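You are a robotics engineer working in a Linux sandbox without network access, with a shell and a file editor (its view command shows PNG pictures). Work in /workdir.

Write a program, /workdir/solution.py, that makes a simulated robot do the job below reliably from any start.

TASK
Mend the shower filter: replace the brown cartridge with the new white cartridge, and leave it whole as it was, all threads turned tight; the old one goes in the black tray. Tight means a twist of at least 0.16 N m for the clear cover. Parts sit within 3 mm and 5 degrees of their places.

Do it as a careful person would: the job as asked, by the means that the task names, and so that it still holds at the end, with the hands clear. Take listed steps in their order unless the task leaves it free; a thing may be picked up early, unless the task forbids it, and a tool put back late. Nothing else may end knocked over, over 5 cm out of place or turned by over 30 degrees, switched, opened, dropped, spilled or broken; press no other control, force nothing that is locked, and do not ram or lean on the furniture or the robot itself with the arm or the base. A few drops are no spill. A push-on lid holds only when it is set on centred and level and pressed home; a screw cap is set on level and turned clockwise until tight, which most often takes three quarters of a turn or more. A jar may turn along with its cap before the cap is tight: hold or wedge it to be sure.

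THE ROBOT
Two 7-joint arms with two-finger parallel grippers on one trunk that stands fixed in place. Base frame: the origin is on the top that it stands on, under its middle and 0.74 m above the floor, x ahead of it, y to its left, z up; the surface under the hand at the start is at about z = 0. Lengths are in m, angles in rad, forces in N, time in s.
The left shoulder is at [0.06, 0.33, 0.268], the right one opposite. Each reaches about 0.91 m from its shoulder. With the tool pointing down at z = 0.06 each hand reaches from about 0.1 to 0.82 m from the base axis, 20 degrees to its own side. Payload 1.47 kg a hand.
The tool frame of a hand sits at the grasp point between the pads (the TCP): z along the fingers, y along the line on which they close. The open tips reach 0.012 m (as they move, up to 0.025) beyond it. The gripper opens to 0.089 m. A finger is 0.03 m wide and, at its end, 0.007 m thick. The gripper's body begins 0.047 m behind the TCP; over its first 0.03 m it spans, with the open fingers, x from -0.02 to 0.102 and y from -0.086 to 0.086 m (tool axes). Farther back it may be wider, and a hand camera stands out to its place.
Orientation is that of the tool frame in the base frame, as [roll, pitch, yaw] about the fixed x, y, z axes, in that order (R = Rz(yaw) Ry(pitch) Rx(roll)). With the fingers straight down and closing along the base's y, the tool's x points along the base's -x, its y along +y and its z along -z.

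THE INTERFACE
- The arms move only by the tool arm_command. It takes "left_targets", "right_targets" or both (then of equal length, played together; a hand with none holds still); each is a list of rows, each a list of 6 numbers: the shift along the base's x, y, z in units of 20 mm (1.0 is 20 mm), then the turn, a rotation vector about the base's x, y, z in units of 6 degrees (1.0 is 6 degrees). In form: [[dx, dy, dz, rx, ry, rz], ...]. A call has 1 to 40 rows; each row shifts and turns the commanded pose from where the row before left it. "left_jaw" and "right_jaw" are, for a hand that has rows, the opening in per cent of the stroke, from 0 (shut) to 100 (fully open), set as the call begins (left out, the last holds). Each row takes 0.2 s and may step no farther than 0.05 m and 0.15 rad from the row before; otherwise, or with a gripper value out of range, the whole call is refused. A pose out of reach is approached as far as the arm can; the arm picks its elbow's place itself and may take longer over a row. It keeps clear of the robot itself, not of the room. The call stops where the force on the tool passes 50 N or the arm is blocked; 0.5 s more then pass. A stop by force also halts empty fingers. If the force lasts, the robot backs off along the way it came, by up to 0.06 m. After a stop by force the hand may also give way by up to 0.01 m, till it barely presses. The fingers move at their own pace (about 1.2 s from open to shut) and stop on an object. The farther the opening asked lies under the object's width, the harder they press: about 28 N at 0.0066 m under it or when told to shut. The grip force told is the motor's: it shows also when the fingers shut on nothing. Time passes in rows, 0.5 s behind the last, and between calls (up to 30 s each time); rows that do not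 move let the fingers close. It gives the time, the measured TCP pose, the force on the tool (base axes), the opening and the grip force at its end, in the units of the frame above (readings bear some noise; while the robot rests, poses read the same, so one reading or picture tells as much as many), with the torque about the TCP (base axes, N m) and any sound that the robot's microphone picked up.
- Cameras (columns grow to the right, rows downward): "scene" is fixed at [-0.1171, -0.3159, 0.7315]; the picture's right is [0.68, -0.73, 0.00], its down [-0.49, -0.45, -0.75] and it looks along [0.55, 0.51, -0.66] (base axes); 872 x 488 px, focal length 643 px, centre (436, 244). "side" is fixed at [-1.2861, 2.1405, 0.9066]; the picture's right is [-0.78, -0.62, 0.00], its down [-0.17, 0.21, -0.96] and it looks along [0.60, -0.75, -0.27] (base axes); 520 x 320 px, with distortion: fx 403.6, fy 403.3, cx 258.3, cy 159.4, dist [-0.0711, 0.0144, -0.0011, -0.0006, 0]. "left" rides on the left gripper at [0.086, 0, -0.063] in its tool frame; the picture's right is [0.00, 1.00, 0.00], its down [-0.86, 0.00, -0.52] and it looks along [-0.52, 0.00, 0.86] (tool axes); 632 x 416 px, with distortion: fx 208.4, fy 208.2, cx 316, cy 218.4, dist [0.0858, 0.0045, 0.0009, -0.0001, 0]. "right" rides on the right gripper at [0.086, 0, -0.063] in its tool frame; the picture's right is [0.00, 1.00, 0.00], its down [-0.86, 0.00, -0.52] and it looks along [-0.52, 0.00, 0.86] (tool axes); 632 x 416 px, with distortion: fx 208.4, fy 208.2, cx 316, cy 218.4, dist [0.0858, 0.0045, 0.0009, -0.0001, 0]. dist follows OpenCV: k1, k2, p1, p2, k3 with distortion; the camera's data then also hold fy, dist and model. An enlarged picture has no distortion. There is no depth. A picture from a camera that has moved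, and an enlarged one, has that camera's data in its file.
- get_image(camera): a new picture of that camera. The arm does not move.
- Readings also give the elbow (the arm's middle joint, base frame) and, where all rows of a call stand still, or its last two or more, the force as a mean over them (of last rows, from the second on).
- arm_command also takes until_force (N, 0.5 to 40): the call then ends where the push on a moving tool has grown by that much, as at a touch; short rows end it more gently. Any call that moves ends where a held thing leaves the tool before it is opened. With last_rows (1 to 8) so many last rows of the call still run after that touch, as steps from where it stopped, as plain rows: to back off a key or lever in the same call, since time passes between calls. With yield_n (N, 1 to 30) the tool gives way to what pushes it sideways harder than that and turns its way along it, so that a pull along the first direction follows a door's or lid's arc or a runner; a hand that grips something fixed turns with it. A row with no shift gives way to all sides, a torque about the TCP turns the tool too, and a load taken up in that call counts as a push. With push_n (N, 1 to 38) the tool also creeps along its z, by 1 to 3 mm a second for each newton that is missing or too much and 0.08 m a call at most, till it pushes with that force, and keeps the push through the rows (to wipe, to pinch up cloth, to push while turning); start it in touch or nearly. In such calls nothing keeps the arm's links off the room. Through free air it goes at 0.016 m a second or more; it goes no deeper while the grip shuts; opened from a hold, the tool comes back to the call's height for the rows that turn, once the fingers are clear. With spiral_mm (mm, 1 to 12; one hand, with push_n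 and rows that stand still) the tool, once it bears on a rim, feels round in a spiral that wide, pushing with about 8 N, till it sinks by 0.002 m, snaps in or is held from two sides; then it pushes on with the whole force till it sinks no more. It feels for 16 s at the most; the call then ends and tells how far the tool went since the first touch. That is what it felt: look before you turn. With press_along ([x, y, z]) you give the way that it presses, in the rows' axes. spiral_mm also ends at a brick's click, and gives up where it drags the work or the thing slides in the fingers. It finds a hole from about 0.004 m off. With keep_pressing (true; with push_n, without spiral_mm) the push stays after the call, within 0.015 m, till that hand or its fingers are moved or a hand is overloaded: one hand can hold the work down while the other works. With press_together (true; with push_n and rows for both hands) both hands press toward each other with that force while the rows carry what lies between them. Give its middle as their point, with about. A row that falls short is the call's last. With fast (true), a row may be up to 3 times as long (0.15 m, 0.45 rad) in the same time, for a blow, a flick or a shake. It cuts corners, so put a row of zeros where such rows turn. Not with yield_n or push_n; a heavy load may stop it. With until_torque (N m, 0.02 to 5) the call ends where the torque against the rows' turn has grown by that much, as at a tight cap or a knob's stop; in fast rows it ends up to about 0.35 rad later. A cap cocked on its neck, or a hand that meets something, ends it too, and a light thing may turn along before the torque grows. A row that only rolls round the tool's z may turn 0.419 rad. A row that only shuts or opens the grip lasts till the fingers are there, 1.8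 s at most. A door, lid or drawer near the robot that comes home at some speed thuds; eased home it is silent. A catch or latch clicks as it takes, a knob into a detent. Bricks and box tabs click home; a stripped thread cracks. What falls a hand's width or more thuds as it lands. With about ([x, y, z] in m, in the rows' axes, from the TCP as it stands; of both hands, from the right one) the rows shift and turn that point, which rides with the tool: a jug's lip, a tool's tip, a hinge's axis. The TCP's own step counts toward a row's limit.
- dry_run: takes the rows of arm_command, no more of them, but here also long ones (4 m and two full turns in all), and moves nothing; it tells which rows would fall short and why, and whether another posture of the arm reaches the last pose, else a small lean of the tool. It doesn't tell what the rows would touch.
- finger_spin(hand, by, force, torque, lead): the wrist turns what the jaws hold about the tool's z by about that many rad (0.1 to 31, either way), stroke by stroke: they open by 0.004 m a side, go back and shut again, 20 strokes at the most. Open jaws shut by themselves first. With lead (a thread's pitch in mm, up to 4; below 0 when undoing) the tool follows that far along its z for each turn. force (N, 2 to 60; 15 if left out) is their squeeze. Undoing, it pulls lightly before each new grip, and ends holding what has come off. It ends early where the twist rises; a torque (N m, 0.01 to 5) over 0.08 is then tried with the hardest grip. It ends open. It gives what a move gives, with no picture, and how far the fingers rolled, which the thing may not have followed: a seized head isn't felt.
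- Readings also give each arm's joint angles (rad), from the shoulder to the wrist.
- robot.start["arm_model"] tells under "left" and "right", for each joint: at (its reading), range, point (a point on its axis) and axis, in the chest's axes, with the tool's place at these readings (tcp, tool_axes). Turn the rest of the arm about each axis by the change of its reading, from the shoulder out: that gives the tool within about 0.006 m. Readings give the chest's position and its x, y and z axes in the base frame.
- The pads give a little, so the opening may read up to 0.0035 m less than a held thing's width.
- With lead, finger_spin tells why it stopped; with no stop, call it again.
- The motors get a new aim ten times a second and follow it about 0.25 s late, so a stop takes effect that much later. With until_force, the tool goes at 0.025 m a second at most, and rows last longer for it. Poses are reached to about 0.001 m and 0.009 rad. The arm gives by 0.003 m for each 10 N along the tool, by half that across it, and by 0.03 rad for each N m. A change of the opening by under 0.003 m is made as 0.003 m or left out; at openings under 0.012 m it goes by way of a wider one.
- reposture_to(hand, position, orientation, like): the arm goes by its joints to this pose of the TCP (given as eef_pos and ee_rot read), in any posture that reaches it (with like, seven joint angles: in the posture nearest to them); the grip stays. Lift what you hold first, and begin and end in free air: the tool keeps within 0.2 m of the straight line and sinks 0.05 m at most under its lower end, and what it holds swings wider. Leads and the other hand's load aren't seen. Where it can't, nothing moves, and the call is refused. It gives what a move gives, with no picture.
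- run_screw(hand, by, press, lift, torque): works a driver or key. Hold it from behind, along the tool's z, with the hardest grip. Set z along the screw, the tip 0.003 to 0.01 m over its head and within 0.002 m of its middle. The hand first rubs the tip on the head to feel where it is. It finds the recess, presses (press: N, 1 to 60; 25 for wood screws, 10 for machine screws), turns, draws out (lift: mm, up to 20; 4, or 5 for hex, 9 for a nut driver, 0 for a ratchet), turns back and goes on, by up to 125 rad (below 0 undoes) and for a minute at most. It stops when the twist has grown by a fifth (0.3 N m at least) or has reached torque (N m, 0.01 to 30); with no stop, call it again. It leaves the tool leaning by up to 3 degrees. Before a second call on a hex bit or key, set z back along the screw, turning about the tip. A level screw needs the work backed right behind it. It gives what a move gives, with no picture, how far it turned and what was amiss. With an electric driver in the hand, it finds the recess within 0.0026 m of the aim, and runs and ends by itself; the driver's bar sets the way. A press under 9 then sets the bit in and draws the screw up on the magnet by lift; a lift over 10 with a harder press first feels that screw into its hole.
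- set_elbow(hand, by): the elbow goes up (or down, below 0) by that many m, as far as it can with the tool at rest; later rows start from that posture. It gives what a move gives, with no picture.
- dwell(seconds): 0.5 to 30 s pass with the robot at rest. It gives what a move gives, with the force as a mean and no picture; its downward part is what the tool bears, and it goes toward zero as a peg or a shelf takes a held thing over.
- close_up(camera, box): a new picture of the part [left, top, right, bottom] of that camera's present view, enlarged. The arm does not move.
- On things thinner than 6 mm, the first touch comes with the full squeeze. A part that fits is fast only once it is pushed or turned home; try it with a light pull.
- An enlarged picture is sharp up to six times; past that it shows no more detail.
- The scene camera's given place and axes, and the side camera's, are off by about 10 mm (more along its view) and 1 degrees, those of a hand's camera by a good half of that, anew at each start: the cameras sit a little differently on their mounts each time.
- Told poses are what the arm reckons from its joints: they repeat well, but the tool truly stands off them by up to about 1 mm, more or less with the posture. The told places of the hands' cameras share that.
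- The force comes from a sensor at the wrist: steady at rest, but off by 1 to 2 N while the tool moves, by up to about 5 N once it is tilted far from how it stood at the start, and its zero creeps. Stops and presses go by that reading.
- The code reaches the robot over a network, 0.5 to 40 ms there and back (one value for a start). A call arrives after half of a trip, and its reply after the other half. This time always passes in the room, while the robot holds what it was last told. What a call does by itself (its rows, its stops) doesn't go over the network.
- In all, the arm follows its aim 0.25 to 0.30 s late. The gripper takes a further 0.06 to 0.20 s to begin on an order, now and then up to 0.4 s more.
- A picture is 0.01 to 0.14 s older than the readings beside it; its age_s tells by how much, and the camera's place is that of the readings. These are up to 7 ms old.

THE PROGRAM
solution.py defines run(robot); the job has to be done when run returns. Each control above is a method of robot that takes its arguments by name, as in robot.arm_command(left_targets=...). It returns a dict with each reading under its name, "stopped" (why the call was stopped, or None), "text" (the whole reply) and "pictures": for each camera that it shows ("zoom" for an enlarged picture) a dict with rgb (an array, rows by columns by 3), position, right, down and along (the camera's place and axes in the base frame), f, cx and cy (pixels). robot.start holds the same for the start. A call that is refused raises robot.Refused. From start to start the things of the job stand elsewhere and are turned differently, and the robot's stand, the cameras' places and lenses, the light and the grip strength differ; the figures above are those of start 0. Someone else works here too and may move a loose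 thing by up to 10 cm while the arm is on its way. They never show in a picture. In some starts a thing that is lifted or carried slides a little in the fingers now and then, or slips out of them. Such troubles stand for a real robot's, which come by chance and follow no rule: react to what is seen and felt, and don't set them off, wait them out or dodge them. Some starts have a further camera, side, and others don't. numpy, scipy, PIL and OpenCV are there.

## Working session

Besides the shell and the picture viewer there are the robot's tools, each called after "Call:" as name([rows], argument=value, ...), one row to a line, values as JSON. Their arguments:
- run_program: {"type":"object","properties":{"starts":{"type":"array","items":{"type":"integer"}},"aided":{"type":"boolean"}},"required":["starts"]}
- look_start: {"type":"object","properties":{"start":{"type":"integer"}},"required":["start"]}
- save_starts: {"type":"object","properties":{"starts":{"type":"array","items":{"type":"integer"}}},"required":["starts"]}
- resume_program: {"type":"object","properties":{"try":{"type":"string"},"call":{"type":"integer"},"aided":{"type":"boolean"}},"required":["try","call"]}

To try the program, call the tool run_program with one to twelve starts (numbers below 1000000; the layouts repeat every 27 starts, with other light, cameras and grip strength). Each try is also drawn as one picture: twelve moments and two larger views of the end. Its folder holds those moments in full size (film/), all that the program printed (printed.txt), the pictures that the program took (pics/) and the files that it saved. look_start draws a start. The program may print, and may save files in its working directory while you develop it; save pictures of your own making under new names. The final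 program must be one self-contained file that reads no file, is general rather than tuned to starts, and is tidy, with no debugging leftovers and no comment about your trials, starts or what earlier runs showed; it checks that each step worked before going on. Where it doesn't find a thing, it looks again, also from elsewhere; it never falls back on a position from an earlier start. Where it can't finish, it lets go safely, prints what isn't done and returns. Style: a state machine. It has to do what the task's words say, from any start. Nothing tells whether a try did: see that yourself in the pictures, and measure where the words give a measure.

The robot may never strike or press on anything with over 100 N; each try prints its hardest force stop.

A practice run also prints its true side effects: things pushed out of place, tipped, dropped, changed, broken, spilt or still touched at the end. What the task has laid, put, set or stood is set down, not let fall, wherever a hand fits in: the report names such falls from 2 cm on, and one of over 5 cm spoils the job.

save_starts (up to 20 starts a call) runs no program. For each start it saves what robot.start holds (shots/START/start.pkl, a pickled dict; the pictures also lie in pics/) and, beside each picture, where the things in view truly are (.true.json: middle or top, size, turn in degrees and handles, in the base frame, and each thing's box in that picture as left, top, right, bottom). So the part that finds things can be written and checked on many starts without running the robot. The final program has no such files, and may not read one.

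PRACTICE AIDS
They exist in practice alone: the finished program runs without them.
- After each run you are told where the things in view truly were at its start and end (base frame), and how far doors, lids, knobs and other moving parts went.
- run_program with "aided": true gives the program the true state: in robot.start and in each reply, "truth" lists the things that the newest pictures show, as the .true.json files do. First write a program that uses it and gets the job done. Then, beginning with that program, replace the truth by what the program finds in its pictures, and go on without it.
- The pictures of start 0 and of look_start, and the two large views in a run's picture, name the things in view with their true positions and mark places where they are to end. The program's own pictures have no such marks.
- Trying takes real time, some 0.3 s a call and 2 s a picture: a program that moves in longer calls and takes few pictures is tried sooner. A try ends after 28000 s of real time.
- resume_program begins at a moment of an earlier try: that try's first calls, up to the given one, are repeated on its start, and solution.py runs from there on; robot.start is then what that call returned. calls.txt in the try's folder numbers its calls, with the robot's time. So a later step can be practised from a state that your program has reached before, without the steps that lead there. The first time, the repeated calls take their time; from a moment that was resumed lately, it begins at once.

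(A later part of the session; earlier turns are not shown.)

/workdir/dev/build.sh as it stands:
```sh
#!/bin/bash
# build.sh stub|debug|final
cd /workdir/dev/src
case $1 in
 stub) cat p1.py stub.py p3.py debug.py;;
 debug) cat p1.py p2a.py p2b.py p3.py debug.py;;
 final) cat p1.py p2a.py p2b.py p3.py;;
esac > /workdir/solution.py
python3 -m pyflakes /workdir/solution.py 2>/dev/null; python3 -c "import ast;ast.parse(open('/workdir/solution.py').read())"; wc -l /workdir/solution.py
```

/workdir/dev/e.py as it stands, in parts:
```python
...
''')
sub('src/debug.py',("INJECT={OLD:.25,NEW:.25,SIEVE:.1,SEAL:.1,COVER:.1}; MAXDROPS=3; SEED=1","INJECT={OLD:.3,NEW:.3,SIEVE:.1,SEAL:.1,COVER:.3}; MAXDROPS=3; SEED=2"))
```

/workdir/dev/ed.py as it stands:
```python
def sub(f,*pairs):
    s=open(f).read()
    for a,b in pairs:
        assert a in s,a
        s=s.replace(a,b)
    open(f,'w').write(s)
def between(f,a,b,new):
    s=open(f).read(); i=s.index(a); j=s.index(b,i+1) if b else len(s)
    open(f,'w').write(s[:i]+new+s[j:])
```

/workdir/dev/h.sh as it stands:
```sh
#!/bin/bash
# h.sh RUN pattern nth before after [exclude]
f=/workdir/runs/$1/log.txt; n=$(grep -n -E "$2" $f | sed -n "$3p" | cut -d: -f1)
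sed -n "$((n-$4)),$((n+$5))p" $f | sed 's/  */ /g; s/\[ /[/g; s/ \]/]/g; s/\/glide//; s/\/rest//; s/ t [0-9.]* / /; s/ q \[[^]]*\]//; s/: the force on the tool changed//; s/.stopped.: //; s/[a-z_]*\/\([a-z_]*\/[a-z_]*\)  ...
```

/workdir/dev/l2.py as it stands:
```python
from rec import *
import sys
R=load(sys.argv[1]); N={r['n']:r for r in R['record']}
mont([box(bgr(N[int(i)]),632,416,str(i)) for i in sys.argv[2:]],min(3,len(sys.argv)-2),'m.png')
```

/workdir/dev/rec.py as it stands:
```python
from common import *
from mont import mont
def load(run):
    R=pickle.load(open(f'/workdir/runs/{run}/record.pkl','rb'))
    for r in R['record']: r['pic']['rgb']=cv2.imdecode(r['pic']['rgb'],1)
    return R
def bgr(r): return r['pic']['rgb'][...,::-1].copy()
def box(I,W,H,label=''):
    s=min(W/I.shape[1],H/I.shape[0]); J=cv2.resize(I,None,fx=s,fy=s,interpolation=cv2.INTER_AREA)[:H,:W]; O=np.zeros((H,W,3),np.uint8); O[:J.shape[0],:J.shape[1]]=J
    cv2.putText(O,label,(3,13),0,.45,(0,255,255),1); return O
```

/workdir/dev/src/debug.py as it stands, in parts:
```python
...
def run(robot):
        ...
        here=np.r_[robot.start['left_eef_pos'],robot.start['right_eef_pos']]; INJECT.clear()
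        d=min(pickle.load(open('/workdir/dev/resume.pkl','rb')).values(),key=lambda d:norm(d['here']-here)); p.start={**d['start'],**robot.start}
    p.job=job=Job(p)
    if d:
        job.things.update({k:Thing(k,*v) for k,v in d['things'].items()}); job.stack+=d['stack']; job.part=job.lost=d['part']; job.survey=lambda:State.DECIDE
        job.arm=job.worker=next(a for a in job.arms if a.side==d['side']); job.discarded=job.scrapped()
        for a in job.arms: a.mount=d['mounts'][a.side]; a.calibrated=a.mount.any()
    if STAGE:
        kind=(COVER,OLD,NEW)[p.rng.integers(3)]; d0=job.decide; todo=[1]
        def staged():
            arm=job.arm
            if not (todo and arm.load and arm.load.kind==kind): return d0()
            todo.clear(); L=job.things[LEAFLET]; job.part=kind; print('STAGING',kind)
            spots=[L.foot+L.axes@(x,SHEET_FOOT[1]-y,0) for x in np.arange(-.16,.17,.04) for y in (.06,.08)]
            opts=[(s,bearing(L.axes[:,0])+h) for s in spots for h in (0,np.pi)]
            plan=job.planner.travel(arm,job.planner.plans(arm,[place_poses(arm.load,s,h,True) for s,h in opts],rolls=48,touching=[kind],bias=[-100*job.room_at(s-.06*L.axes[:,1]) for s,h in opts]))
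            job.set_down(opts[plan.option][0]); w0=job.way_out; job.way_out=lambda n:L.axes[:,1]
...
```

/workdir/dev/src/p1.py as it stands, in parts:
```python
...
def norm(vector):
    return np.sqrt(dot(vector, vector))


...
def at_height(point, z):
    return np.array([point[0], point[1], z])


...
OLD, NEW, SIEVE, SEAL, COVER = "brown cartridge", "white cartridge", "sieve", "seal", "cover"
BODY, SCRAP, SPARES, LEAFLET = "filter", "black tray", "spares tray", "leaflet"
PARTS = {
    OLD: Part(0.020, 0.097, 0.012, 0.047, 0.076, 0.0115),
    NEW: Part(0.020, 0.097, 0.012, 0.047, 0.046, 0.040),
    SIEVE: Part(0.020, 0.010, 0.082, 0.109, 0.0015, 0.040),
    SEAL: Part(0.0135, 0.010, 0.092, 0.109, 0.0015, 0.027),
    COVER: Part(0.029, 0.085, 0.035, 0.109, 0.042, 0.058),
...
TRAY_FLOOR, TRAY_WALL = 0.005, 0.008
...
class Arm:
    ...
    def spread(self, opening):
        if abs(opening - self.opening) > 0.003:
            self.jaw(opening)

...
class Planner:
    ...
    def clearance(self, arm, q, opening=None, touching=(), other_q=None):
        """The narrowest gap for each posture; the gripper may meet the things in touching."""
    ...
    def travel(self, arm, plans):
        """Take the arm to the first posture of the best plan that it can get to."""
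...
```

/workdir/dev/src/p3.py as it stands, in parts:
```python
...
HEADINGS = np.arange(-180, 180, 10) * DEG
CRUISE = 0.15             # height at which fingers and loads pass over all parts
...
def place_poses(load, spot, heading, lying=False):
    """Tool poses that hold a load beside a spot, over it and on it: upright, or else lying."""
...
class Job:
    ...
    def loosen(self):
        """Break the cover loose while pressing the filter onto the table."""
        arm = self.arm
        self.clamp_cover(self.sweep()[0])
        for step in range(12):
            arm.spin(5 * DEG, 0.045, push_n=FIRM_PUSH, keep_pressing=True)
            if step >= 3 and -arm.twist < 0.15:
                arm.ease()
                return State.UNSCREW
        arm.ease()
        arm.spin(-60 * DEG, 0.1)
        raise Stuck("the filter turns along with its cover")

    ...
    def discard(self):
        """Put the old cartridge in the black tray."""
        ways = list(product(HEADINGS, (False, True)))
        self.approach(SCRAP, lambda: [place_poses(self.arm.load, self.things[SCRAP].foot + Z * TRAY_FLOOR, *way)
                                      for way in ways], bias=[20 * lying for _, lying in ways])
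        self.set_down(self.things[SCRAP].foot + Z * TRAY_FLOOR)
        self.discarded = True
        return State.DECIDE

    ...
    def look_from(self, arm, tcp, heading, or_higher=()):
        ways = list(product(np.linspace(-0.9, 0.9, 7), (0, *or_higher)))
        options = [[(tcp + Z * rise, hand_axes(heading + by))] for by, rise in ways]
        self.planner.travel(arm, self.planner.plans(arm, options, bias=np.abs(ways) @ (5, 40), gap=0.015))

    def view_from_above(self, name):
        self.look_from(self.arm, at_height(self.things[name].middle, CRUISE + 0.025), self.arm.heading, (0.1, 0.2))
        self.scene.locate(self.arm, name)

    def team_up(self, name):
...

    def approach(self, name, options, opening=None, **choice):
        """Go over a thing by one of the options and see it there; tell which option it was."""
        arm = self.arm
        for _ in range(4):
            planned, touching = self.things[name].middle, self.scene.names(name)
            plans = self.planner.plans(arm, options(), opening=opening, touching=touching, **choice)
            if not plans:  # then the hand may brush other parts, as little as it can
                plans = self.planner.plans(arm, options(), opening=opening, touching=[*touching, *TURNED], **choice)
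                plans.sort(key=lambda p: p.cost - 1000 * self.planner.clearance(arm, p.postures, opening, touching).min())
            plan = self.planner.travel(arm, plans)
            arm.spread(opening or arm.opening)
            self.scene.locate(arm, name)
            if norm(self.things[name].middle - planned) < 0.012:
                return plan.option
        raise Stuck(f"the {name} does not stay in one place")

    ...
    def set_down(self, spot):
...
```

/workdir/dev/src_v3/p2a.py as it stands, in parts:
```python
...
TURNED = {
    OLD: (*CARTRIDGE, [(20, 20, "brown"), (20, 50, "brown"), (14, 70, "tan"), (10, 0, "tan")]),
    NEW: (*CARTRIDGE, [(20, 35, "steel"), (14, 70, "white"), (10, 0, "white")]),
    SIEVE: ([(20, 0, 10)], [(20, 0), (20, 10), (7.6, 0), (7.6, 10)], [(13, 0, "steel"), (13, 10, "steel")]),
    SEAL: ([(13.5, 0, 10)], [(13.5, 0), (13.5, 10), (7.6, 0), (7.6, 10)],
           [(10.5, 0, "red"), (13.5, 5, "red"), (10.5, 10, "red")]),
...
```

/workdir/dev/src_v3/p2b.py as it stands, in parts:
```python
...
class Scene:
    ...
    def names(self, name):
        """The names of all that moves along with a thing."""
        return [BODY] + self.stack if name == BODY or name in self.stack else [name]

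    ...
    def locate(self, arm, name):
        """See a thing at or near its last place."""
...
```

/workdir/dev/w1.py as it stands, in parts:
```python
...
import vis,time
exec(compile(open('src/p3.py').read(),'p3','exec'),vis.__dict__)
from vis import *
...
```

Call:
run_program(starts=[5436,5441,5442,5443,5445,5437], aided=true)

```text
start 5436: the program ran to its end; ended at 579 s after 382 calls; force stops 0; side effects: none; picture: runs/052_start5436/film.png
truly, at the start (base frame, m): shower filter body middle [0.202, 0.124, 0.024], turned -124.0 degrees; white cartridge middle [0.292, 0.332, 0.054], turned -94.0 degrees; steel sieve middle [0.202, 0.123, 0.087], turned -124.0 degrees; clear cover middle [0.202, 0.123, 0.078], turned -124.0 degrees; brown cartridge middle [0.202, 0.123, 0.061], turned -124.0 degrees; black tray top [0.301, -0.06, 0.005], turned -109.0 degrees; shower filter leaflet middle [0.57, 0.201, 0.133], turned -88.0 degrees; black tray middle [0.301, -0.06, 0.011], turned -109.0 degrees; toy boat middle [0.25, 0.7, 0.018], turned -20.0 degrees; spares tray middle [0.324, 0.375, 0.008], turned -94.0 degrees
truly, at the end (base frame, m): shower filter body middle [0.205, 0.119, 0.024], turned -78.0 degrees; white cartridge middle [0.292, 0.332, 0.054], turned -94.0 degrees; steel sieve middle [0.399, 0.058, 0.005], turned -98.0 degrees; red seal middle [0.139, 0.042, 0.005], turned -8.0 degrees; clear cover middle [0.365, 0.2, 0.043], turned 54.0 degrees; brown cartridge middle [0.305, 0.078, 0.049], turned 12.0 degrees; black tray top [0.301, -0.06, 0.005], turned -109.0 degrees; spares tray middle [0.324, 0.375, 0.008], turned -94.0 degrees; toy boat middle [0.25, 0.7, 0.018], turned -20.0 degrees
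STAGING brown cartridge
  REFUSED reposture_to it found no way there; nothing moved [1.187307857865864, 0.8931881636136725, -0.3235872964207348, 1.1589260329105033, -0.47527188830451084, 2.1185036332196967, 2.4232425997543103]
STAGED -0.005786531412176688
decide: the brown cartridge is staged
  REFUSED reposture_to it found no way there; nothing moved [1.3025422594729645, 0.7492216024778109, -0.3879471419005563, 1.0424140561624222, -7.067330268464438e-05, 2.268274072565566, -0.33315940393916543]
discard: the black tray is not at its place
discard: the black tray is not at its place
discard: the black tray is not at its place
discard: the black tray is not at its place
discard: the black tray is not at its place
discard: the black tray is not at its place
Not done: the white cartridge is not fitted; the sieve is not fitted; the seal is not fitted; the cover is not fitted; the brown cartridge is not in the black tray; the cover is not tightened.
SUMMARY calls 380 pictures 174 setbacks {('PARK', 'seal'): 1, ('DECIDE', 'brown cartridge'): 1, ('DISCARD', 'brown cartridge'): 6} cpu 87

start 5441: the program ran to its end; ended at 742 s after 512 calls; force stops 0; side effects: none; picture: runs/052_start5441/film.png
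truly, at the start (base frame, m): shower filter body middle [0.255, 0.062, 0.024], turned -133.0 degrees; white cartridge middle [0.297, 0.216, 0.054], turned -82.0 degrees; steel sieve middle [0.255, 0.062, 0.087], turned -133.0 degrees; red seal middle [0.255, 0.062, 0.097], turned -133.0 degrees; clear cover middle [0.255, 0.062, 0.078], turned -133.0 degrees; brown cartridge middle [0.255, 0.062, 0.061], turned -133.0 degrees; black tray top [0.259, -0.103, 0.005], turned -84.0 degrees; spares tray middle [0.32, 0.265, 0.008], turned -82.0 degrees; shower filter leaflet middle [0.586, 0.109, 0.133], turned -83.0 degrees; black tray middle [0.259, -0.103, 0.011], turned -84.0 degrees
truly, at the end (base frame, m): shower filter body middle [0.256, 0.049, 0.024], turned -135.0 degrees; white cartridge middle [0.256, 0.048, 0.061], turned -148.0 degrees; steel sieve middle [0.256, 0.048, 0.087], turned -175.0 degrees; red seal middle [0.256, 0.048, 0.097], turned 1.0 degrees; clear cover middle [0.256, 0.049, 0.078], turned -160.0 degrees; brown cartridge middle [0.258, -0.107, 0.054], turned 40.0 degrees; black tray top [0.259, -0.103, 0.005], turned -84.0 degrees; toy boat middle [0.25, 0.6, 0.018], turned -20.0 degrees; spares tray middle [0.32, 0.265, 0.008], turned -82.0 degrees
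STAGING cover
decide: the cover is not at its place
Done: the cartridge is replaced and the cover tightened with at least 0.26 N m.
SUMMARY calls 512 pictures 156 setbacks {('DECIDE', 'cover'): 1} cpu 89

start 5442: the program ran to its end; ended at 569 s after 355 calls; force stops 0; side effects: none; picture: runs/052_start5442/film.png
truly, at the start (base frame, m): shower filter body middle [0.222, 0.146, 0.024], turned -88.0 degrees; white cartridge middle [0.299, 0.306, 0.054], turned -83.0 degrees; steel sieve middle [0.222, 0.146, 0.087], turned -88.0 degrees; red seal middle [0.222, 0.146, 0.097], turned -88.0 degrees; clear cover middle [0.222, 0.146, 0.078], turned -88.0 degrees; brown cartridge middle [0.222, 0.146, 0.061], turned -88.0 degrees; black tray top [0.234, -0.048, 0.005], turned -117.0 degrees; shower filter leaflet middle [0.577, 0.069, 0.133], turned -91.0 degrees; spares tray middle [0.323, 0.354, 0.008], turned -83.0 degrees; black tray middle [0.234, -0.048, 0.011], turned -117.0 degrees; toy boat middle [0.25, 0.7, 0.018], turned -20.0 degrees
truly, at the end (base frame, m): shower filter body middle [0.229, 0.144, 0.024], turned 107.0 degrees; white cartridge middle [0.299, 0.306, 0.054], turned -83.0 degrees; steel sieve middle [0.388, -0.037, 0.005], turned 147.0 degrees; red seal middle [0.367, 0.085, 0.005], turned -87.0 degrees; clear cover middle [0.329, 0.172, 0.043], turned 44.0 degrees; brown cartridge middle [0.128, 0.205, 0.049], turned 124.0 degrees; black tray top [0.234, -0.048, 0.005], turned -117.0 degrees; spares tray middle [0.323, 0.354, 0.008], turned -83.0 degrees; toy boat middle [0.25, 0.7, 0.018], turned -20.0 degrees
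decide: the brown cartridge is not at its place
  REFUSED reposture_to it found no way there; nothing moved [1.281674056890105, 0.5544826447034377, -0.14603841820045654, 1.3025628424213829, -0.0002468769454821294, 2.1619859632512735, -0.10029832549177886]
  REFUSED reposture_to it found no way there; nothing moved [0.9483732682650358, 0.5588480625594626, 0.2405852438535615, 1.3072143381647126, -0.00024645370734799386, 2.1569972689086874, 0.1650038704461796]
  REFUSED reposture_to it found no way there; nothing moved [0.8818327792354431, 0.30008850345616994, -0.03175830533591256, 1.7062475987792665, 0.5308152691323604, 1.8485137878543247, 0.6278037160422887]
  REFUSED reposture_to it found no way there; nothing moved [1.3029180669038538, 0.4759638702940094, -0.461891017578434, 1.4787468600281657, 0.47207573490347676, 2.077954605564014, 0.3149155532381194]
discard: the black tray is not at its place
discard: the black tray is not at its place
discard: the black tray is not at its place
discard: the black tray is not at its place
discard: the black tray is not at its place
discard: the black tray is not at its place
Not done: the white cartridge is not fitted; the sieve is not fitted; the seal is not fitted; the cover is not fitted; the brown cartridge is not in the black tray; the cover is not tightened.
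SUMMARY calls 351 pictures 137 setbacks {('DECIDE', 'brown cartridge'): 1, ('DISCARD', 'brown cartridge'): 6} cpu 76

start 5443: the program ran to its end; ended at 545 s after 341 calls; force stops 0; side effects: none; picture: runs/052_start5443/film.png
truly, at the start (base frame, m): shower filter body middle [0.202, 0.121, 0.024], turned -53.0 degrees; white cartridge middle [0.28, 0.287, 0.054], turned -98.0 degrees; steel sieve middle [0.202, 0.121, 0.087], turned -53.0 degrees; red seal middle [0.202, 0.121, 0.097], turned -53.0 degrees; clear cover middle [0.202, 0.121, 0.078], turned -53.0 degrees; brown cartridge middle [0.202, 0.121, 0.061], turned -53.0 degrees; black tray top [0.332, -0.076, 0.005], turned -79.0 degrees; black tray middle [0.332, -0.076, 0.011], turned -79.0 degrees; shower filter leaflet middle [0.591, 0.237, 0.133], turned -95.0 degrees; spares tray middle [0.316, 0.327, 0.008], turned -98.0 degrees; toy boat middle [0.25, 0.7, 0.018], turned -20.0 degrees
truly, at the end (base frame, m): shower filter body middle [0.207, 0.118, 0.024], turned 40.0 degrees; white cartridge middle [0.276, 0.289, 0.054], turned -99.0 degrees; steel sieve middle [0.408, 0.077, 0.005], turned 40.0 degrees; red seal middle [0.347, 0.138, 0.005], turned -140.0 degrees; clear cover middle [0.186, -0.064, 0.043], turned -1.0 degrees; brown cartridge middle [0.308, 0.057, 0.049], turned -56.0 degrees; black tray top [0.332, -0.076, 0.005], turned -79.0 degrees; spares tray middle [0.312, 0.329, 0.008], turned -99.0 degrees
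STAGING brown cartridge
STAGED -0.0019074548424749573
decide: the brown cartridge is staged
discard: the black tray is not at its place
discard: the black tray is not at its place
discard: the black tray is not at its place
discard: the black tray is not at its place
discard: the black tray is not at its place
discard: the black tray is not at its place
Not done: the white cartridge is not fitted; the sieve is not fitted; the seal is not fitted; the cover is not fitted; the brown cartridge is not in the black tray; the cover is not tightened.
SUMMARY calls 341 pictures 134 setbacks {('DECIDE', 'brown cartridge'): 1, ('DISCARD', 'brown cartridge'): 6} cpu 76

start 5445: the program ran to its end; ended at 559 s after 345 calls; force stops 0; side effects: none; picture: runs/052_start5445/film.png
truly, at the start (base frame, m): shower filter body middle [0.288, 0.112, 0.024], turned -66.0 degrees; white cartridge middle [0.302, 0.333, 0.054], turned -91.0 degrees; steel sieve middle [0.288, 0.112, 0.087], turned -66.0 degrees; red seal middle [0.288, 0.112, 0.097], turned -66.0 degrees; clear cover middle [0.288, 0.112, 0.078], turned -66.0 degrees; brown cartridge middle [0.288, 0.112, 0.061], turned -66.0 degrees; black tray top [0.331, -0.066, 0.005], turned -72.0 degrees; shower filter leaflet middle [0.576, 0.057, 0.133], turned -91.0 degrees; spares tray middle [0.332, 0.378, 0.008], turned -91.0 degrees; black tray middle [0.331, -0.066, 0.011], turned -72.0 degrees; toy boat middle [0.25, 0.7, 0.018], turned -20.0 degrees
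truly, at the end (base frame, m): shower filter body middle [0.294, 0.109, 0.024], turned -30.0 degrees; white cartridge middle [0.302, 0.333, 0.054], turned -91.0 degrees; steel sieve middle [0.414, 0.09, 0.005], turned -71.0 degrees; red seal middle [0.172, 0.09, 0.005], turned -109.0 degrees; clear cover middle [0.374, 0.209, 0.043], turned 126.0 degrees; brown cartridge middle [0.239, 0.026, 0.049], turned 125.0 degrees; black tray top [0.331, -0.066, 0.005], turned -72.0 degrees; spares tray middle [0.332, 0.378, 0.008], turned -91.0 degrees; toy boat middle [0.25, 0.7, 0.018], turned -20.0 degrees
STAGING brown cartridge
STAGED -0.0057140194768658305
decide: the brown cartridge is staged
discard: the black tray is not at its place
discard: the black tray is not at its place
discard: the black tray is not at its place
discard: the black tray is not at its place
discard: the black tray is not at its place
discard: the black tray is not at its place
Not done: the white cartridge is not fitted; the sieve is not fitted; the seal is not fitted; the cover is not fitted; the brown cartridge is not in the black tray; the cover is not tightened.
SUMMARY calls 345 pictures 137 setbacks {('DECIDE', 'brown cartridge'): 1, ('DISCARD', 'brown cartridge'): 6} cpu 78

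start 5437: the program ran to its end; ended at 762 s after 537 calls; force stops 0; side effects: none; picture: runs/052_start5437/film.png
truly, at the start (base frame, m): shower filter body middle [0.523, 0.03, 0.024], turned 107.0 degrees; white cartridge middle [0.467, -0.136, 0.054], turned 84.0 degrees; steel sieve middle [0.523, 0.03, 0.087], turned 107.0 degrees; red seal middle [0.523, 0.03, 0.097], turned 107.0 degrees; clear cover middle [0.523, 0.03, 0.078], turned 107.0 degrees; brown cartridge middle [0.523, 0.03, 0.061], turned 107.0 degrees; black tray top [0.509, 0.251, 0.005], turned 65.0 degrees; black tray middle [0.509, 0.251, 0.011], turned 65.0 degrees; shower filter leaflet middle [0.185, 0.022, 0.133], turned 89.0 degrees; spares tray middle [0.432, -0.177, 0.008], turned 84.0 degrees
truly, at the end (base frame, m): shower filter body middle [0.527, 0.036, 0.024], turned 124.0 degrees; white cartridge middle [0.527, 0.035, 0.061], turned 77.0 degrees; steel sieve middle [0.527, 0.035, 0.087], turned 106.0 degrees; red seal middle [0.527, 0.035, 0.097], turned 165.0 degrees; clear cover middle [0.527, 0.036, 0.078], turned 138.0 degrees; brown cartridge middle [0.509, 0.25, 0.054], turned -109.0 degrees; black tray top [0.509, 0.251, 0.005], turned 65.0 degrees; toy boat middle [0.5, -0.5, 0.018], turned 160.0 degrees; folding card middle [0.163, -0.74, 0.132], turned 90.0 degrees
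STAGING white cartridge
decide: the right arm has no clear way
pick: the right hand has no proper grip on the seal
Done: the cartridge is replaced and the cover tightened with at least 0.22 N m.
SUMMARY calls 537 pictures 117 setbacks {('DECIDE', 'white cartridge'): 1, ('PICK', 'seal'): 1} cpu 57
```

```bash
cd /workdir/dev; for r in 5436 5442 5443 5445; do grep -v "^ " ../runs/052_start$r/log.txt | sed -n '/STAGING/,$p' | head -12 | cut -d' ' -f1-2 | tr '\n' '|'; echo; done; ./h.sh 052_start5443 "black tray is not at" 1 14 0 close_up; n=$(grep -m1 -B6 "black tray is not at" ../runs/052_start5443/log.txt | grep get_image | tail -1 | sed 's/ *#\([0-9]*\).*/\1/'); python3 l2.py 052_start5443 $n; grep -n -B3 "T spares tray" ../runs/052_start5443/log.txt | cut -c1-140 | head
```

```text
STAGING brown|STATE draw|STATE draw|STAGED -0.005786531412176688|decide: the|STATE recover|STATE search|STATE draw|STATE pick|STATE discard|discard: the|STATE recover|
STAGING brown|STATE draw|STATE draw|STAGED -0.008696713353449842|decide: the|STATE recover|STATE search|STATE pick|STATE discard|discard: the|STATE recover|STATE search|
STAGING brown|STATE draw|STATE draw|STAGED -0.0019074548424749573|decide: the|STATE recover|STATE search|STATE draw|STATE pick|STATE discard|discard: the|STATE recover|
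STAGING brown|STATE draw|STATE draw|STAGED -0.0057140194768658305|decide: the|STATE recover|STATE search|STATE draw|STATE pick|STATE discard|discard: the|STATE recover|
 #269 approach/review/look get_image
 V sight fit 0.69 brown e[-0.2 1. -0.9] tilt 90/90 
 #271 grasp/feel l [0.4562 0.2236 0.0398] F [-0.2 0.3 1.3] Mz 0.03 w 0.026 0.1 
 #272 grip/jaw l [0.4559 0.2235 0.0395] F [-0.4 0.5 1.] Mz 0.06 w 0.0115 21.7 
 #273 lift/rise l [0.4566 0.2232 0.1903] F [0. 0.6 0.3] Mz 0.02 w 0.0115 21.7 
 T brown cartridge [0.451, 0.17, 0.171] 174.0 90
 V inspect fit 0.79 0.79 brown e[0.1 0.4 -0.9] tilt 90/90 load [0.0779 0.0004 0.0683] [-0.8656 -0.0059 -0.5008]
STATE discard brown cartridge left cpu 65
 #275 discard/travel/swing l [0.3143 -0.0787 0.256] F [-0.3 2.6 -0.3] Mz 0.37 w 0.0115 22.0 
 T brown cartridge [0.302, -0.084, 0.201] -37.0 8
 #276 approach/review/look get_image
 V sift 5202 0.16 0.13 0.11 0.08 black e[-130.5 -14.3] yaw 20
discard: the black tray is not at its place
244-  #179 look_from/travel/swing/swing l t 321.2 [0.4313 0.1735 0.1754] F [0.1 0.5 0.2] Mz 0.02 w 0.026 0.1 q [ 0.4 -0.2  0.   2.4  0.   0.
245-      T white cartridge [0.276, 0.289, 0.054] -99.0 0
246-      T brown cartridge [0.429, 0.173, 0.02] 174.0 90
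247:      T spares tray [0.312, 0.329, 0.008] -99.0 0
```

View /workdir/dev/m.png

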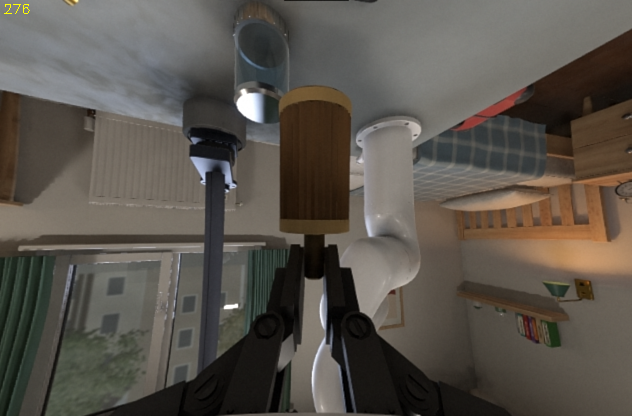

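```bash
cd /workdir/dev; python3 - <<'E'
from ed import *
sub('src/p3.py',('''        ways = list(product(HEADINGS, (False, True)))
        self.approach(SCRAP, lambda: [place_poses(self.arm.load, self.things[SCRAP].foot + Z * TRAY_FLOOR, *way)
                                      for way in ways], bias=[20 * lying for _, lying in ways])
        self.set_down(self.things[SCRAP].foot + Z * TRAY_FLOOR)
''','''        self.view_from_above(SCRAP)
        spot, ways = self.things[SCRAP].foot + Z * TRAY_FLOOR, list(product(HEADINGS, (False, True)))
        self.go_over(SCRAP, [place_poses(self.arm.load, spot, *way) for way in ways], bias=[20 * lying for _, lying in ways])
        self.set_down(spot)
'''),
('''        self.look_from(self.arm, at_height(self.things[name].middle, CRUISE + 0.025), self.arm.heading, (0.1, 0.2))
        self.scene.locate(self.arm, name)
''','''        arm = self.arm
        height = CRUISE + (norm(arm.load.foot) if arm.load else 0.025)
        self.look_from(arm, at_height(self.things[name].middle, height), arm.heading, (0.1, 0.2))
        self.scene.locate(arm, name)
'''),
('''    def approach(self, name, options, opening=None, **choice):
        """Go over a thing by one of the options and see it there; tell which option it was."""
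        arm = self.arm
        for _ in range(4):
            planned, touching = self.things[name].middle, self.scene.names(name)
            plans = self.planner.plans(arm, options(), opening=opening, touching=touching, **choice)
            if not plans:  # then the hand may brush other parts, as little as it can
                plans = self.planner.plans(arm, options(), opening=opening, touching=[*touching, *TURNED], **choice)
                plans.sort(key=lambda p: p.cost - 1000 * self.planner.clearance(arm, p.postures, opening, touching).min())
            plan = self.planner.travel(arm, plans)
            arm.spread(opening or arm.opening)
            self.scene.locate(arm, name)
            if norm(self.things[name].middle - planned) < 0.012:
                return plan.option
''','''    def go_over(self, name, options, opening=None, **choice):
        """Go over a thing by one of the options; tell which it was."""
        arm, touching = self.arm, self.scene.names(name)
        plans = self.planner.plans(arm, options, opening=opening, touching=touching, **choice)
        if not plans:  # then the hand may brush other parts, as little as it can
            plans = self.planner.plans(arm, options, opening=opening, touching=[*touching, *TURNED], **choice)
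            plans.sort(key=lambda p: p.cost - 1000 * self.planner.clearance(arm, p.postures, opening, touching).min())
        plan = self.planner.travel(arm, plans)
        arm.spread(opening or arm.opening)
        return plan.option

    def approach(self, name, options, opening=None, **choice):
        """Go over a thing until it is seen there; options makes the options for where it is now."""
        for _ in range(4):
            planned = self.things[name].middle
            option = self.go_over(name, options(), opening, **choice)
            self.scene.locate(self.arm, name)
            if norm(self.things[name].middle - planned) < 0.012:
                return option
'''),
('''        ways = list(product(np.linspace(-0.9, 0.9, 7), (0, *or_higher)))
''','''        ways = list(product(np.linspace(-0.9, 0.9, 7), (0, *or_higher)))
'''))
E
grep -h "T black tray" ../runs/0[3-5]*/log.txt | wc -l; grep -H "T black tray" ../runs/0[3-5]*/log.txt | cut -c1-120 | head -20; ./build.sh debug
```

```text
0
2068 /workdir/solution.py
```

```bash
cd /workdir/dev; python3 - <<'E'
from ed import *
sub('src/p3.py',("(norm(arm.load.foot) if arm.load else 0.025)","(PARTS[arm.load.kind].height if arm.load else 0.025)"))
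sub('src/debug.py',("kind=(COVER,OLD,NEW)[p.rng.integers(3)]","kind=(COVER,NEW,OLD,COVER,NEW)[p.rng.integers(100)%5]"))
E
./build.sh debug
```

```text
2068 /workdir/solution.py
```

Call:
run_program(starts=[5436,5441,5442,5443,5445,5448,5452,5459], aided=true)

```text
start 5436: the program ran to its end; ended at 790 s after 566 calls; force stops 0; side effects: none; picture: runs/053_start5436/film.png
truly, at the start (base frame, m): shower filter body middle [0.202, 0.124, 0.024], turned -124.0 degrees; white cartridge middle [0.292, 0.332, 0.054], turned -94.0 degrees; steel sieve middle [0.202, 0.123, 0.087], turned -124.0 degrees; clear cover middle [0.202, 0.123, 0.078], turned -124.0 degrees; brown cartridge middle [0.202, 0.123, 0.061], turned -124.0 degrees; black tray top [0.301, -0.06, 0.005], turned -109.0 degrees; shower filter leaflet middle [0.57, 0.201, 0.133], turned -88.0 degrees; black tray middle [0.301, -0.06, 0.011], turned -109.0 degrees; toy boat middle [0.25, 0.7, 0.018], turned -20.0 degrees; spares tray middle [0.324, 0.375, 0.008], turned -94.0 degrees
truly, at the end (base frame, m): shower filter body middle [0.204, 0.12, 0.024], turned -175.0 degrees; white cartridge middle [0.204, 0.12, 0.061], turned 126.0 degrees; steel sieve middle [0.205, 0.12, 0.087], turned 146.0 degrees; red seal middle [0.203, 0.12, 0.097], turned -17.0 degrees; clear cover middle [0.204, 0.12, 0.078], turned -171.0 degrees; brown cartridge middle [0.307, -0.064, 0.054], turned 67.0 degrees; black tray top [0.301, -0.06, 0.005], turned -109.0 degrees; spares tray middle [0.324, 0.375, 0.008], turned -94.0 degrees; toy boat middle [0.25, 0.7, 0.018], turned -20.0 degrees
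STAGING cover
decide: the cover is not at its place
pick: the white cartridge slipped from the fingers
Done: the cartridge is replaced and the cover tightened with at least 0.24 N m.
SUMMARY calls 566 pictures 196 setbacks {('DECIDE', 'cover'): 1, ('PICK', 'white cartridge'): 1} cpu 117

start 5441: the program ran to its end; ended at 750 s after 526 calls; force stops 0; side effects: none; picture: runs/053_start5441/film.png
truly, at the start (base frame, m): shower filter body middle [0.255, 0.062, 0.024], turned -133.0 degrees; white cartridge middle [0.297, 0.216, 0.054], turned -82.0 degrees; steel sieve middle [0.255, 0.062, 0.087], turned -133.0 degrees; red seal middle [0.255, 0.062, 0.097], turned -133.0 degrees; clear cover middle [0.255, 0.062, 0.078], turned -133.0 degrees; brown cartridge middle [0.255, 0.062, 0.061], turned -133.0 degrees; black tray top [0.259, -0.103, 0.005], turned -84.0 degrees; spares tray middle [0.32, 0.265, 0.008], turned -82.0 degrees; shower filter leaflet middle [0.586, 0.109, 0.133], turned -83.0 degrees; black tray middle [0.259, -0.103, 0.011], turned -84.0 degrees
truly, at the end (base frame, m): shower filter body middle [0.259, 0.053, 0.024], turned -98.0 degrees; white cartridge middle [0.259, 0.053, 0.061], turned 157.0 degrees; steel sieve middle [0.258, 0.053, 0.087], turned -138.0 degrees; red seal middle [0.258, 0.053, 0.097], turned 35.0 degrees; clear cover middle [0.259, 0.053, 0.078], turned -53.0 degrees; brown cartridge middle [0.257, -0.108, 0.054], turned 70.0 degrees; black tray top [0.259, -0.103, 0.005], turned -84.0 degrees; toy boat middle [0.25, 0.6, 0.018], turned -20.0 degrees; spares tray middle [0.32, 0.265, 0.008], turned -82.0 degrees
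STAGING white cartridge
decide: the white cartridge is not at its place
Done: the cartridge is replaced and the cover tightened with at least 0.26 N m.
SUMMARY calls 526 pictures 162 setbacks {('DECIDE', 'white cartridge'): 1} cpu 84

start 5442: the program ran to its end; ended at 843 s after 594 calls; force stops 0; side effects: none; picture: runs/053_start5442/film.png
truly, at the start (base frame, m): shower filter body middle [0.222, 0.146, 0.024], turned -88.0 degrees; white cartridge middle [0.299, 0.306, 0.054], turned -83.0 degrees; steel sieve middle [0.222, 0.146, 0.087], turned -88.0 degrees; red seal middle [0.222, 0.146, 0.097], turned -88.0 degrees; clear cover middle [0.222, 0.146, 0.078], turned -88.0 degrees; brown cartridge middle [0.222, 0.146, 0.061], turned -88.0 degrees; black tray top [0.234, -0.048, 0.005], turned -117.0 degrees; shower filter leaflet middle [0.577, 0.069, 0.133], turned -91.0 degrees; spares tray middle [0.323, 0.354, 0.008], turned -83.0 degrees; black tray middle [0.234, -0.048, 0.011], turned -117.0 degrees; toy boat middle [0.25, 0.7, 0.018], turned -20.0 degrees
truly, at the end (base frame, m): shower filter body middle [0.229, 0.14, 0.024], turned -158.0 degrees; white cartridge middle [0.229, 0.139, 0.061], turned 119.0 degrees; steel sieve middle [0.229, 0.139, 0.087], turned 134.0 degrees; red seal middle [0.228, 0.139, 0.097], turned -131.0 degrees; clear cover middle [0.229, 0.14, 0.078], turned 177.0 degrees; brown cartridge middle [0.238, -0.038, 0.054], turned 41.0 degrees; black tray top [0.234, -0.048, 0.005], turned -117.0 degrees; spares tray middle [0.323, 0.354, 0.008], turned -83.0 degrees; toy boat middle [0.25, 0.7, 0.018], turned -20.0 degrees
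park: the seal slipped from the fingers
STAGING brown cartridge
STAGED 0.00014946353939372312
decide: the brown cartridge is staged
tighten: the cover does not get tight
Done: the cartridge is replaced and the cover tightened with at least 0.24 N m.
SUMMARY calls 594 pictures 184 setbacks {('PARK', 'seal'): 1, ('DECIDE', 'brown cartridge'): 1, ('TIGHTEN', 'cover'): 1} cpu 95

start 5443: the program ran to its end; ended at 800 s after 561 calls; force stops 0; side effects: none; picture: runs/053_start5443/film.png
truly, at the start (base frame, m): shower filter body middle [0.202, 0.121, 0.024], turned -53.0 degrees; white cartridge middle [0.28, 0.287, 0.054], turned -98.0 degrees; steel sieve middle [0.202, 0.121, 0.087], turned -53.0 degrees; red seal middle [0.202, 0.121, 0.097], turned -53.0 degrees; clear cover middle [0.202, 0.121, 0.078], turned -53.0 degrees; brown cartridge middle [0.202, 0.121, 0.061], turned -53.0 degrees; black tray top [0.332, -0.076, 0.005], turned -79.0 degrees; black tray middle [0.332, -0.076, 0.011], turned -79.0 degrees; shower filter leaflet middle [0.591, 0.237, 0.133], turned -95.0 degrees; spares tray middle [0.316, 0.327, 0.008], turned -98.0 degrees; toy boat middle [0.25, 0.7, 0.018], turned -20.0 degrees
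truly, at the end (base frame, m): shower filter body middle [0.214, 0.117, 0.024], turned 172.0 degrees; white cartridge middle [0.213, 0.118, 0.061], turned 34.0 degrees; steel sieve middle [0.213, 0.117, 0.087], turned 123.0 degrees; red seal middle [0.214, 0.118, 0.097], turned -47.0 degrees; clear cover middle [0.214, 0.117, 0.078], turned 164.0 degrees; brown cartridge middle [0.331, -0.074, 0.054], turned 135.0 degrees; black tray top [0.332, -0.076, 0.005], turned -79.0 degrees; spares tray middle [0.316, 0.327, 0.008], turned -98.0 degrees; toy boat middle [0.25, 0.7, 0.018], turned -20.0 degrees
STAGING cover
  REFUSED reposture_to it found no way there; nothing moved [-1.836381468644215, -1.1387129246994863, 1.4602733081790797, 2.3978341949601427, 1.7951367078054437, 2.4282767421563385, -2.5175718760589927]
  REFUSED reposture_to it found no way there; nothing moved [-1.872876684714923, -1.4382349932330118, 1.4008254674932166, 2.428465257003818, 2.0554953560131493, 2.690867452115398, -2.3866721821594172]
  REFUSED reposture_to it found no way there; nothing moved [0.2833579844374351, 0.30211749661650594, -0.5738835930482883, 2.268232628501909, 1.5157476780065746, 2.320933726057699, -1.0238360910797086]
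  REFUSED reposture_to it found no way there; nothing moved [1.1356418789708973, 1.3768199626971498, -1.7305645618654069, 2.357979125660082, 1.8706558029997253, 2.6981621334292787, -2.5529061451885493]
decide: the cover is not at its place
tighten: the cover does not get tight
Done: the cartridge is replaced and the cover tightened with at least 0.17 N m.
SUMMARY calls 557 pictures 142 setbacks {('DECIDE', 'cover'): 1, ('TIGHTEN', 'cover'): 1} cpu 91

start 5445: the program ran to its end; ended at 630 s after 389 calls; force stops 0; side effects: none; picture: runs/053_start5445/film.png
truly, at the start (base frame, m): shower filter body middle [0.288, 0.112, 0.024], turned -66.0 degrees; white cartridge middle [0.302, 0.333, 0.054], turned -91.0 degrees; steel sieve middle [0.288, 0.112, 0.087], turned -66.0 degrees; red seal middle [0.288, 0.112, 0.097], turned -66.0 degrees; clear cover middle [0.288, 0.112, 0.078], turned -66.0 degrees; brown cartridge middle [0.288, 0.112, 0.061], turned -66.0 degrees; black tray top [0.331, -0.066, 0.005], turned -72.0 degrees; shower filter leaflet middle [0.576, 0.057, 0.133], turned -91.0 degrees; spares tray middle [0.332, 0.378, 0.008], turned -91.0 degrees; black tray middle [0.331, -0.066, 0.011], turned -72.0 degrees; toy boat middle [0.25, 0.7, 0.018], turned -20.0 degrees
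truly, at the end (base frame, m): shower filter body middle [0.29, 0.109, 0.024], turned -34.0 degrees; white cartridge middle [0.302, 0.333, 0.054], turned -91.0 degrees; steel sieve middle [0.411, 0.089, 0.005], turned -84.0 degrees; red seal middle [0.172, 0.089, 0.005], turned -114.0 degrees; clear cover middle [0.37, 0.208, 0.043], turned 131.0 degrees; brown cartridge middle [0.229, 0.029, 0.049], turned 94.0 degrees; black tray top [0.331, -0.066, 0.005], turned -72.0 degrees; spares tray middle [0.332, 0.378, 0.008], turned -91.0 degrees; toy boat middle [0.25, 0.7, 0.018], turned -20.0 degrees
STAGING brown cartridge
STAGED -0.008638653789043682
decide: the brown cartridge is staged
discard: the black tray is not at its place
discard: the black tray is not at its place
discard: the black tray is not at its place
discard: the black tray is not at its place
discard: the black tray is not at its place
discard: the black tray is not at its place
Not done: the white cartridge is not fitted; the sieve is not fitted; the seal is not fitted; the cover is not fitted; the brown cartridge is not in the black tray; the cover is not tightened.
SUMMARY calls 389 pictures 160 setbacks {('DECIDE', 'brown cartridge'): 1, ('DISCARD', 'brown cartridge'): 6} cpu 93

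start 5448: the program ran to its end; ended at 843 s after 618 calls; force stops 0; side effects: none; picture: runs/053_start5448/film.png
truly, at the start (base frame, m): shower filter body middle [0.267, 0.132, 0.024], turned -116.0 degrees; white cartridge middle [0.293, 0.311, 0.054], turned -88.0 degrees; steel sieve middle [0.267, 0.132, 0.087], turned -116.0 degrees; red seal middle [0.267, 0.132, 0.097], turned -116.0 degrees; clear cover middle [0.267, 0.132, 0.078], turned -116.0 degrees; brown cartridge middle [0.267, 0.132, 0.061], turned -116.0 degrees; black tray top [0.254, -0.065, 0.005], turned -75.0 degrees; shower filter leaflet middle [0.591, 0.22, 0.133], turned -98.0 degrees; spares tray middle [0.322, 0.356, 0.008], turned -88.0 degrees; black tray middle [0.254, -0.065, 0.011], turned -75.0 degrees; toy boat middle [0.25, 0.7, 0.018], turned -20.0 degrees
truly, at the end (base frame, m): shower filter body middle [0.267, 0.126, 0.024], turned -114.0 degrees; white cartridge middle [0.267, 0.125, 0.061], turned 99.0 degrees; steel sieve middle [0.267, 0.125, 0.087], turned -164.0 degrees; red seal middle [0.267, 0.125, 0.097], turned 95.0 degrees; clear cover middle [0.267, 0.126, 0.078], turned 19.0 degrees; brown cartridge middle [0.252, -0.065, 0.054], turned 83.0 degrees; black tray top [0.254, -0.065, 0.005], turned -75.0 degrees; spares tray middle [0.322, 0.356, 0.008], turned -88.0 degrees; toy boat middle [0.25, 0.7, 0.018], turned -20.0 degrees
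STAGING white cartridge
STAGED -0.003845095336495793
decide: the white cartridge is staged
Done: the cartridge is replaced and the cover tightened with at least 0.24 N m.
SUMMARY calls 618 pictures 225 setbacks {('DECIDE', 'white cartridge'): 1} cpu 110

start 5452: the program ran to its end; ended at 836 s after 549 calls; force stops 0; side effects: none; picture: runs/053_start5452/film.png
truly, at the start (base frame, m): shower filter body middle [0.231, 0.117, 0.024], turned -41.0 degrees; white cartridge middle [0.291, 0.301, 0.054], turned -82.0 degrees; steel sieve middle [0.231, 0.117, 0.087], turned -41.0 degrees; red seal middle [0.231, 0.117, 0.097], turned -41.0 degrees; clear cover middle [0.231, 0.117, 0.078], turned -41.0 degrees; brown cartridge middle [0.231, 0.117, 0.061], turned -41.0 degrees; black tray top [0.28, -0.052, 0.005], turned -118.0 degrees; shower filter leaflet middle [0.595, 0.216, 0.133], turned -85.0 degrees; spares tray middle [0.314, 0.349, 0.008], turned -82.0 degrees; black tray middle [0.28, -0.052, 0.011], turned -118.0 degrees; toy boat middle [0.25, 0.7, 0.018], turned -20.0 degrees
truly, at the end (base frame, m): shower filter body middle [0.236, 0.114, 0.024], turned 21.0 degrees; white cartridge middle [0.236, 0.113, 0.061], turned 71.0 degrees; steel sieve middle [0.236, 0.114, 0.087], turned 89.0 degrees; red seal middle [0.236, 0.113, 0.097], turned 151.0 degrees; clear cover middle [0.236, 0.114, 0.078], turned -66.0 degrees; brown cartridge middle [0.279, -0.053, 0.054], turned -155.0 degrees; black tray top [0.28, -0.052, 0.005], turned -118.0 degrees; spares tray middle [0.314, 0.349, 0.008], turned -82.0 degrees; toy boat middle [0.25, 0.7, 0.018], turned -20.0 degrees
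STAGING white cartridge
STAGED -0.005950740239006635
decide: the white cartridge is staged
Done: the cartridge is replaced and the cover tightened with at least 0.22 N m.
SUMMARY calls 549 pictures 160 setbacks {('DECIDE', 'white cartridge'): 1} cpu 86

start 5459: the program ran to its end; ended at 752 s after 517 calls; force stops 0; side effects: none; picture: runs/053_start5459/film.png
truly, at the start (base frame, m): shower filter body middle [0.2, 0.045, 0.024], turned -119.0 degrees; white cartridge middle [0.29, 0.189, 0.054], turned -84.0 degrees; steel sieve middle [0.2, 0.045, 0.087], turned -119.0 degrees; red seal middle [0.2, 0.045, 0.097], turned -119.0 degrees; clear cover middle [0.2, 0.045, 0.078], turned -119.0 degrees; brown cartridge middle [0.2, 0.045, 0.061], turned -119.0 degrees; black tray top [0.305, -0.107, 0.005], turned -89.0 degrees; spares tray middle [0.315, 0.237, 0.008], turned -84.0 degrees; black tray middle [0.305, -0.107, 0.011], turned -89.0 degrees; shower filter leaflet middle [0.595, 0.005, 0.133], turned -83.0 degrees; toy boat middle [0.25, 0.6, 0.018], turned -20.0 degrees
truly, at the end (base frame, m): shower filter body middle [0.207, 0.037, 0.024], turned -76.0 degrees; white cartridge middle [0.207, 0.036, 0.061], turned -143.0 degrees; steel sieve middle [0.207, 0.037, 0.087], turned -13.0 degrees; red seal middle [0.207, 0.036, 0.097], turned 87.0 degrees; clear cover middle [0.207, 0.037, 0.078], turned -10.0 degrees; brown cartridge middle [0.303, -0.105, 0.054], turned 88.0 degrees; black tray top [0.305, -0.107, 0.005], turned -89.0 degrees; toy boat middle [0.25, 0.6, 0.018], turned -20.0 degrees; spares tray middle [0.315, 0.237, 0.008], turned -84.0 degrees
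STAGING cover
decide: the cover is not at its place
Done: the cartridge is replaced and the cover tightened with at least 0.24 N m.
SUMMARY calls 517 pictures 152 setbacks {('DECIDE', 'cover'): 1} cpu 101
```

```bash
cd /workdir/dev; ./h.sh 053_start5445 "black tray is not at" 1 9 22 close_up; n=$(grep -m1 -B6 "black tray is not at" ../runs/053_start5445/log.txt | grep get_image | tail -1 | sed 's/ *#\([0-9]*\).*/\1/'); python3 l2.py 053_start5445 $n; grep -h -A1 "discard.*get_image\|view_from_above/locate/review" ../runs/053*/log.txt | grep "black" | cut -c1-70; echo; for f in ../runs/0{49,50,51}*/log.txt; do grep -A5 "STATE discard" $f | grep -m1 "V sift.*black" | awk '{printf "%s ",$4}'; done
```

```text
 T brown cartridge [0.461, 0.14, 0.169] 177.0 90
 V inspect fit 0.79 0.8 brown e[-0.2 -0.1 0.1] tilt 90/90 load [0.0797 0.0015 0.0679] [-0.8642 -0.0113 -0.503]
STATE discard brown cartridge left cpu 72
 #288 look_from/swing/swing l [0.386 0.0119 0.133] F [-0.2 0.2 -0.5] Mz -0.01 w 0.012 26.1 
 #289 look_from/swing/swing l [0.3286 -0.0672 0.2476] F [-0.1 -0.2 -1.1] Mz -0.01 w 0.012 25.6 
 T brown cartridge [0.332, -0.03, 0.204] -137.0 60
 #290 view_from_above/review/look get_image
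 V sift 5202 0.48 0.37 0.33 0.29 black e[-0. 8.3] yaw -3
discard: the black tray is not at its place
STATE recover brown cartridge left cpu 72
STATE search brown cartridge left cpu 72
 #291 search/travel/swing l [0.3289 -0.0679 0.2194] F [-0.5 -0.2 -1.4] Mz -0.01 w 0.012 25.2 
 T brown cartridge [0.332, -0.03, 0.176] -137.0 60
 #292 search/review/look get_image
 V sift 24642 0.57 0.40 0.34 0.30 black e[2.3 7.] yaw -1
 #293 search/travel/swing l [0.3341 -0.0588 0.2204] F [-0.1 -0.4 -1.2] Mz -0.01 w 0.012 25.7 
 T brown cartridge [0.301, -0.076, 0.177] -16.0 59
 #294 search/review/look get_image
 V sift 24642 0.76 0.46 0.45 0.43 black e[-15.2 -4.] yaw -0
 #295 search/travel/swing l [0.3343 -0.0581 0.2198] F [-0.1 0. -1.5] Mz -0.01 w 0.012 25.8 
 T brown cartridge [0.366, -0.078, 0.177] 104.0 60
 #296 search/review/look get_image
 V sift 24642 0.48 0.39 0.38 0.28 black e[1.3 7.9] yaw 3
 #297 search/travel/swing l [0.3287 -0.0673 0.2198] F [0. 0. -1.1] Mz -0.01 w 0.012 25.9 {'unlike': array([-0.16, 0. , 0.16, -0. , -0.01, 0. , 0.01])}
 T brown cartridge [0.294, -0.081, 0.177] -22.0 59
 #298 search/review/look get_image
 V sift 24642 0.58 0.57 0.49 0.40 black e[-16.7 -4.1] yaw 1
 #299 search/travel/swing l [0.315 -0.0698 0.2202] F [0.2 0. -1.] Mz -0.01 w 0.012 25.7 {'unlike': array([-0.17, 0. , 0.17, -0. , -0.01, 0.01, -0.])}
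 T brown cartridge [0.344, -0.093, 0.177] 98.0 59
 #300 search/review/look get_image
 V sift 24642 0.59 0.37 0.36 0.32 black e[2.4 -3.7] yaw 5
      V sift 5202 0.93 0.65 0.60 0.55 black e[ 6. -3.] yaw -0
      V sift 5202 1.04 0.65 0.65 0.59 black e[-1.9 -4.4] yaw -1
      V sift 5202 0.73 0.37 0.34 0.33 black e[4.1 9.9] yaw 1
      V sift 5202 1.06 0.83 0.66 0.64 black e[-0.4  2.3] yaw 2
      V sift 5202 0.48 0.37 0.33 0.29 black e[-0.   8.3] yaw -3
      V sift 5202 0.52 0.37 0.33 0.30 black e[2.4 7.9] yaw -1
      V sift 5202 0.40 0.30 0.29 0.26 black e[-0.5 17. ] yaw -0
      V sift 5202 0.36 0.34 0.33 0.29 black e[5.4 7.1] yaw 1
      V sift 5202 0.47 0.36 0.34 0.26 black e[-17.7   3.7] yaw 1
      V sift 5202 0.35 0.33 0.33 0.33 black e[8.7 3.7] yaw 2
      V sift 5202 1.06 0.77 0.66 0.66 black e[-1.9  0.5] yaw -0
      V sift 5202 1.05 0.72 0.71 0.56 black e[-1.6 -0.5] yaw 0

0.95 1.12 1.23 0.98 1.13 1.07 1.16 1.29 1.16 1.22 1.23 1.09 1.28 1.05 1.21 1.18 1.28 1.33 0.80 1.12 0.66 1.21 1.15 1.17 0.96 0.96 1.25 1.27 1.25 0.96 1.23 1.34 1.05 1.24 1.03 1.14 
```

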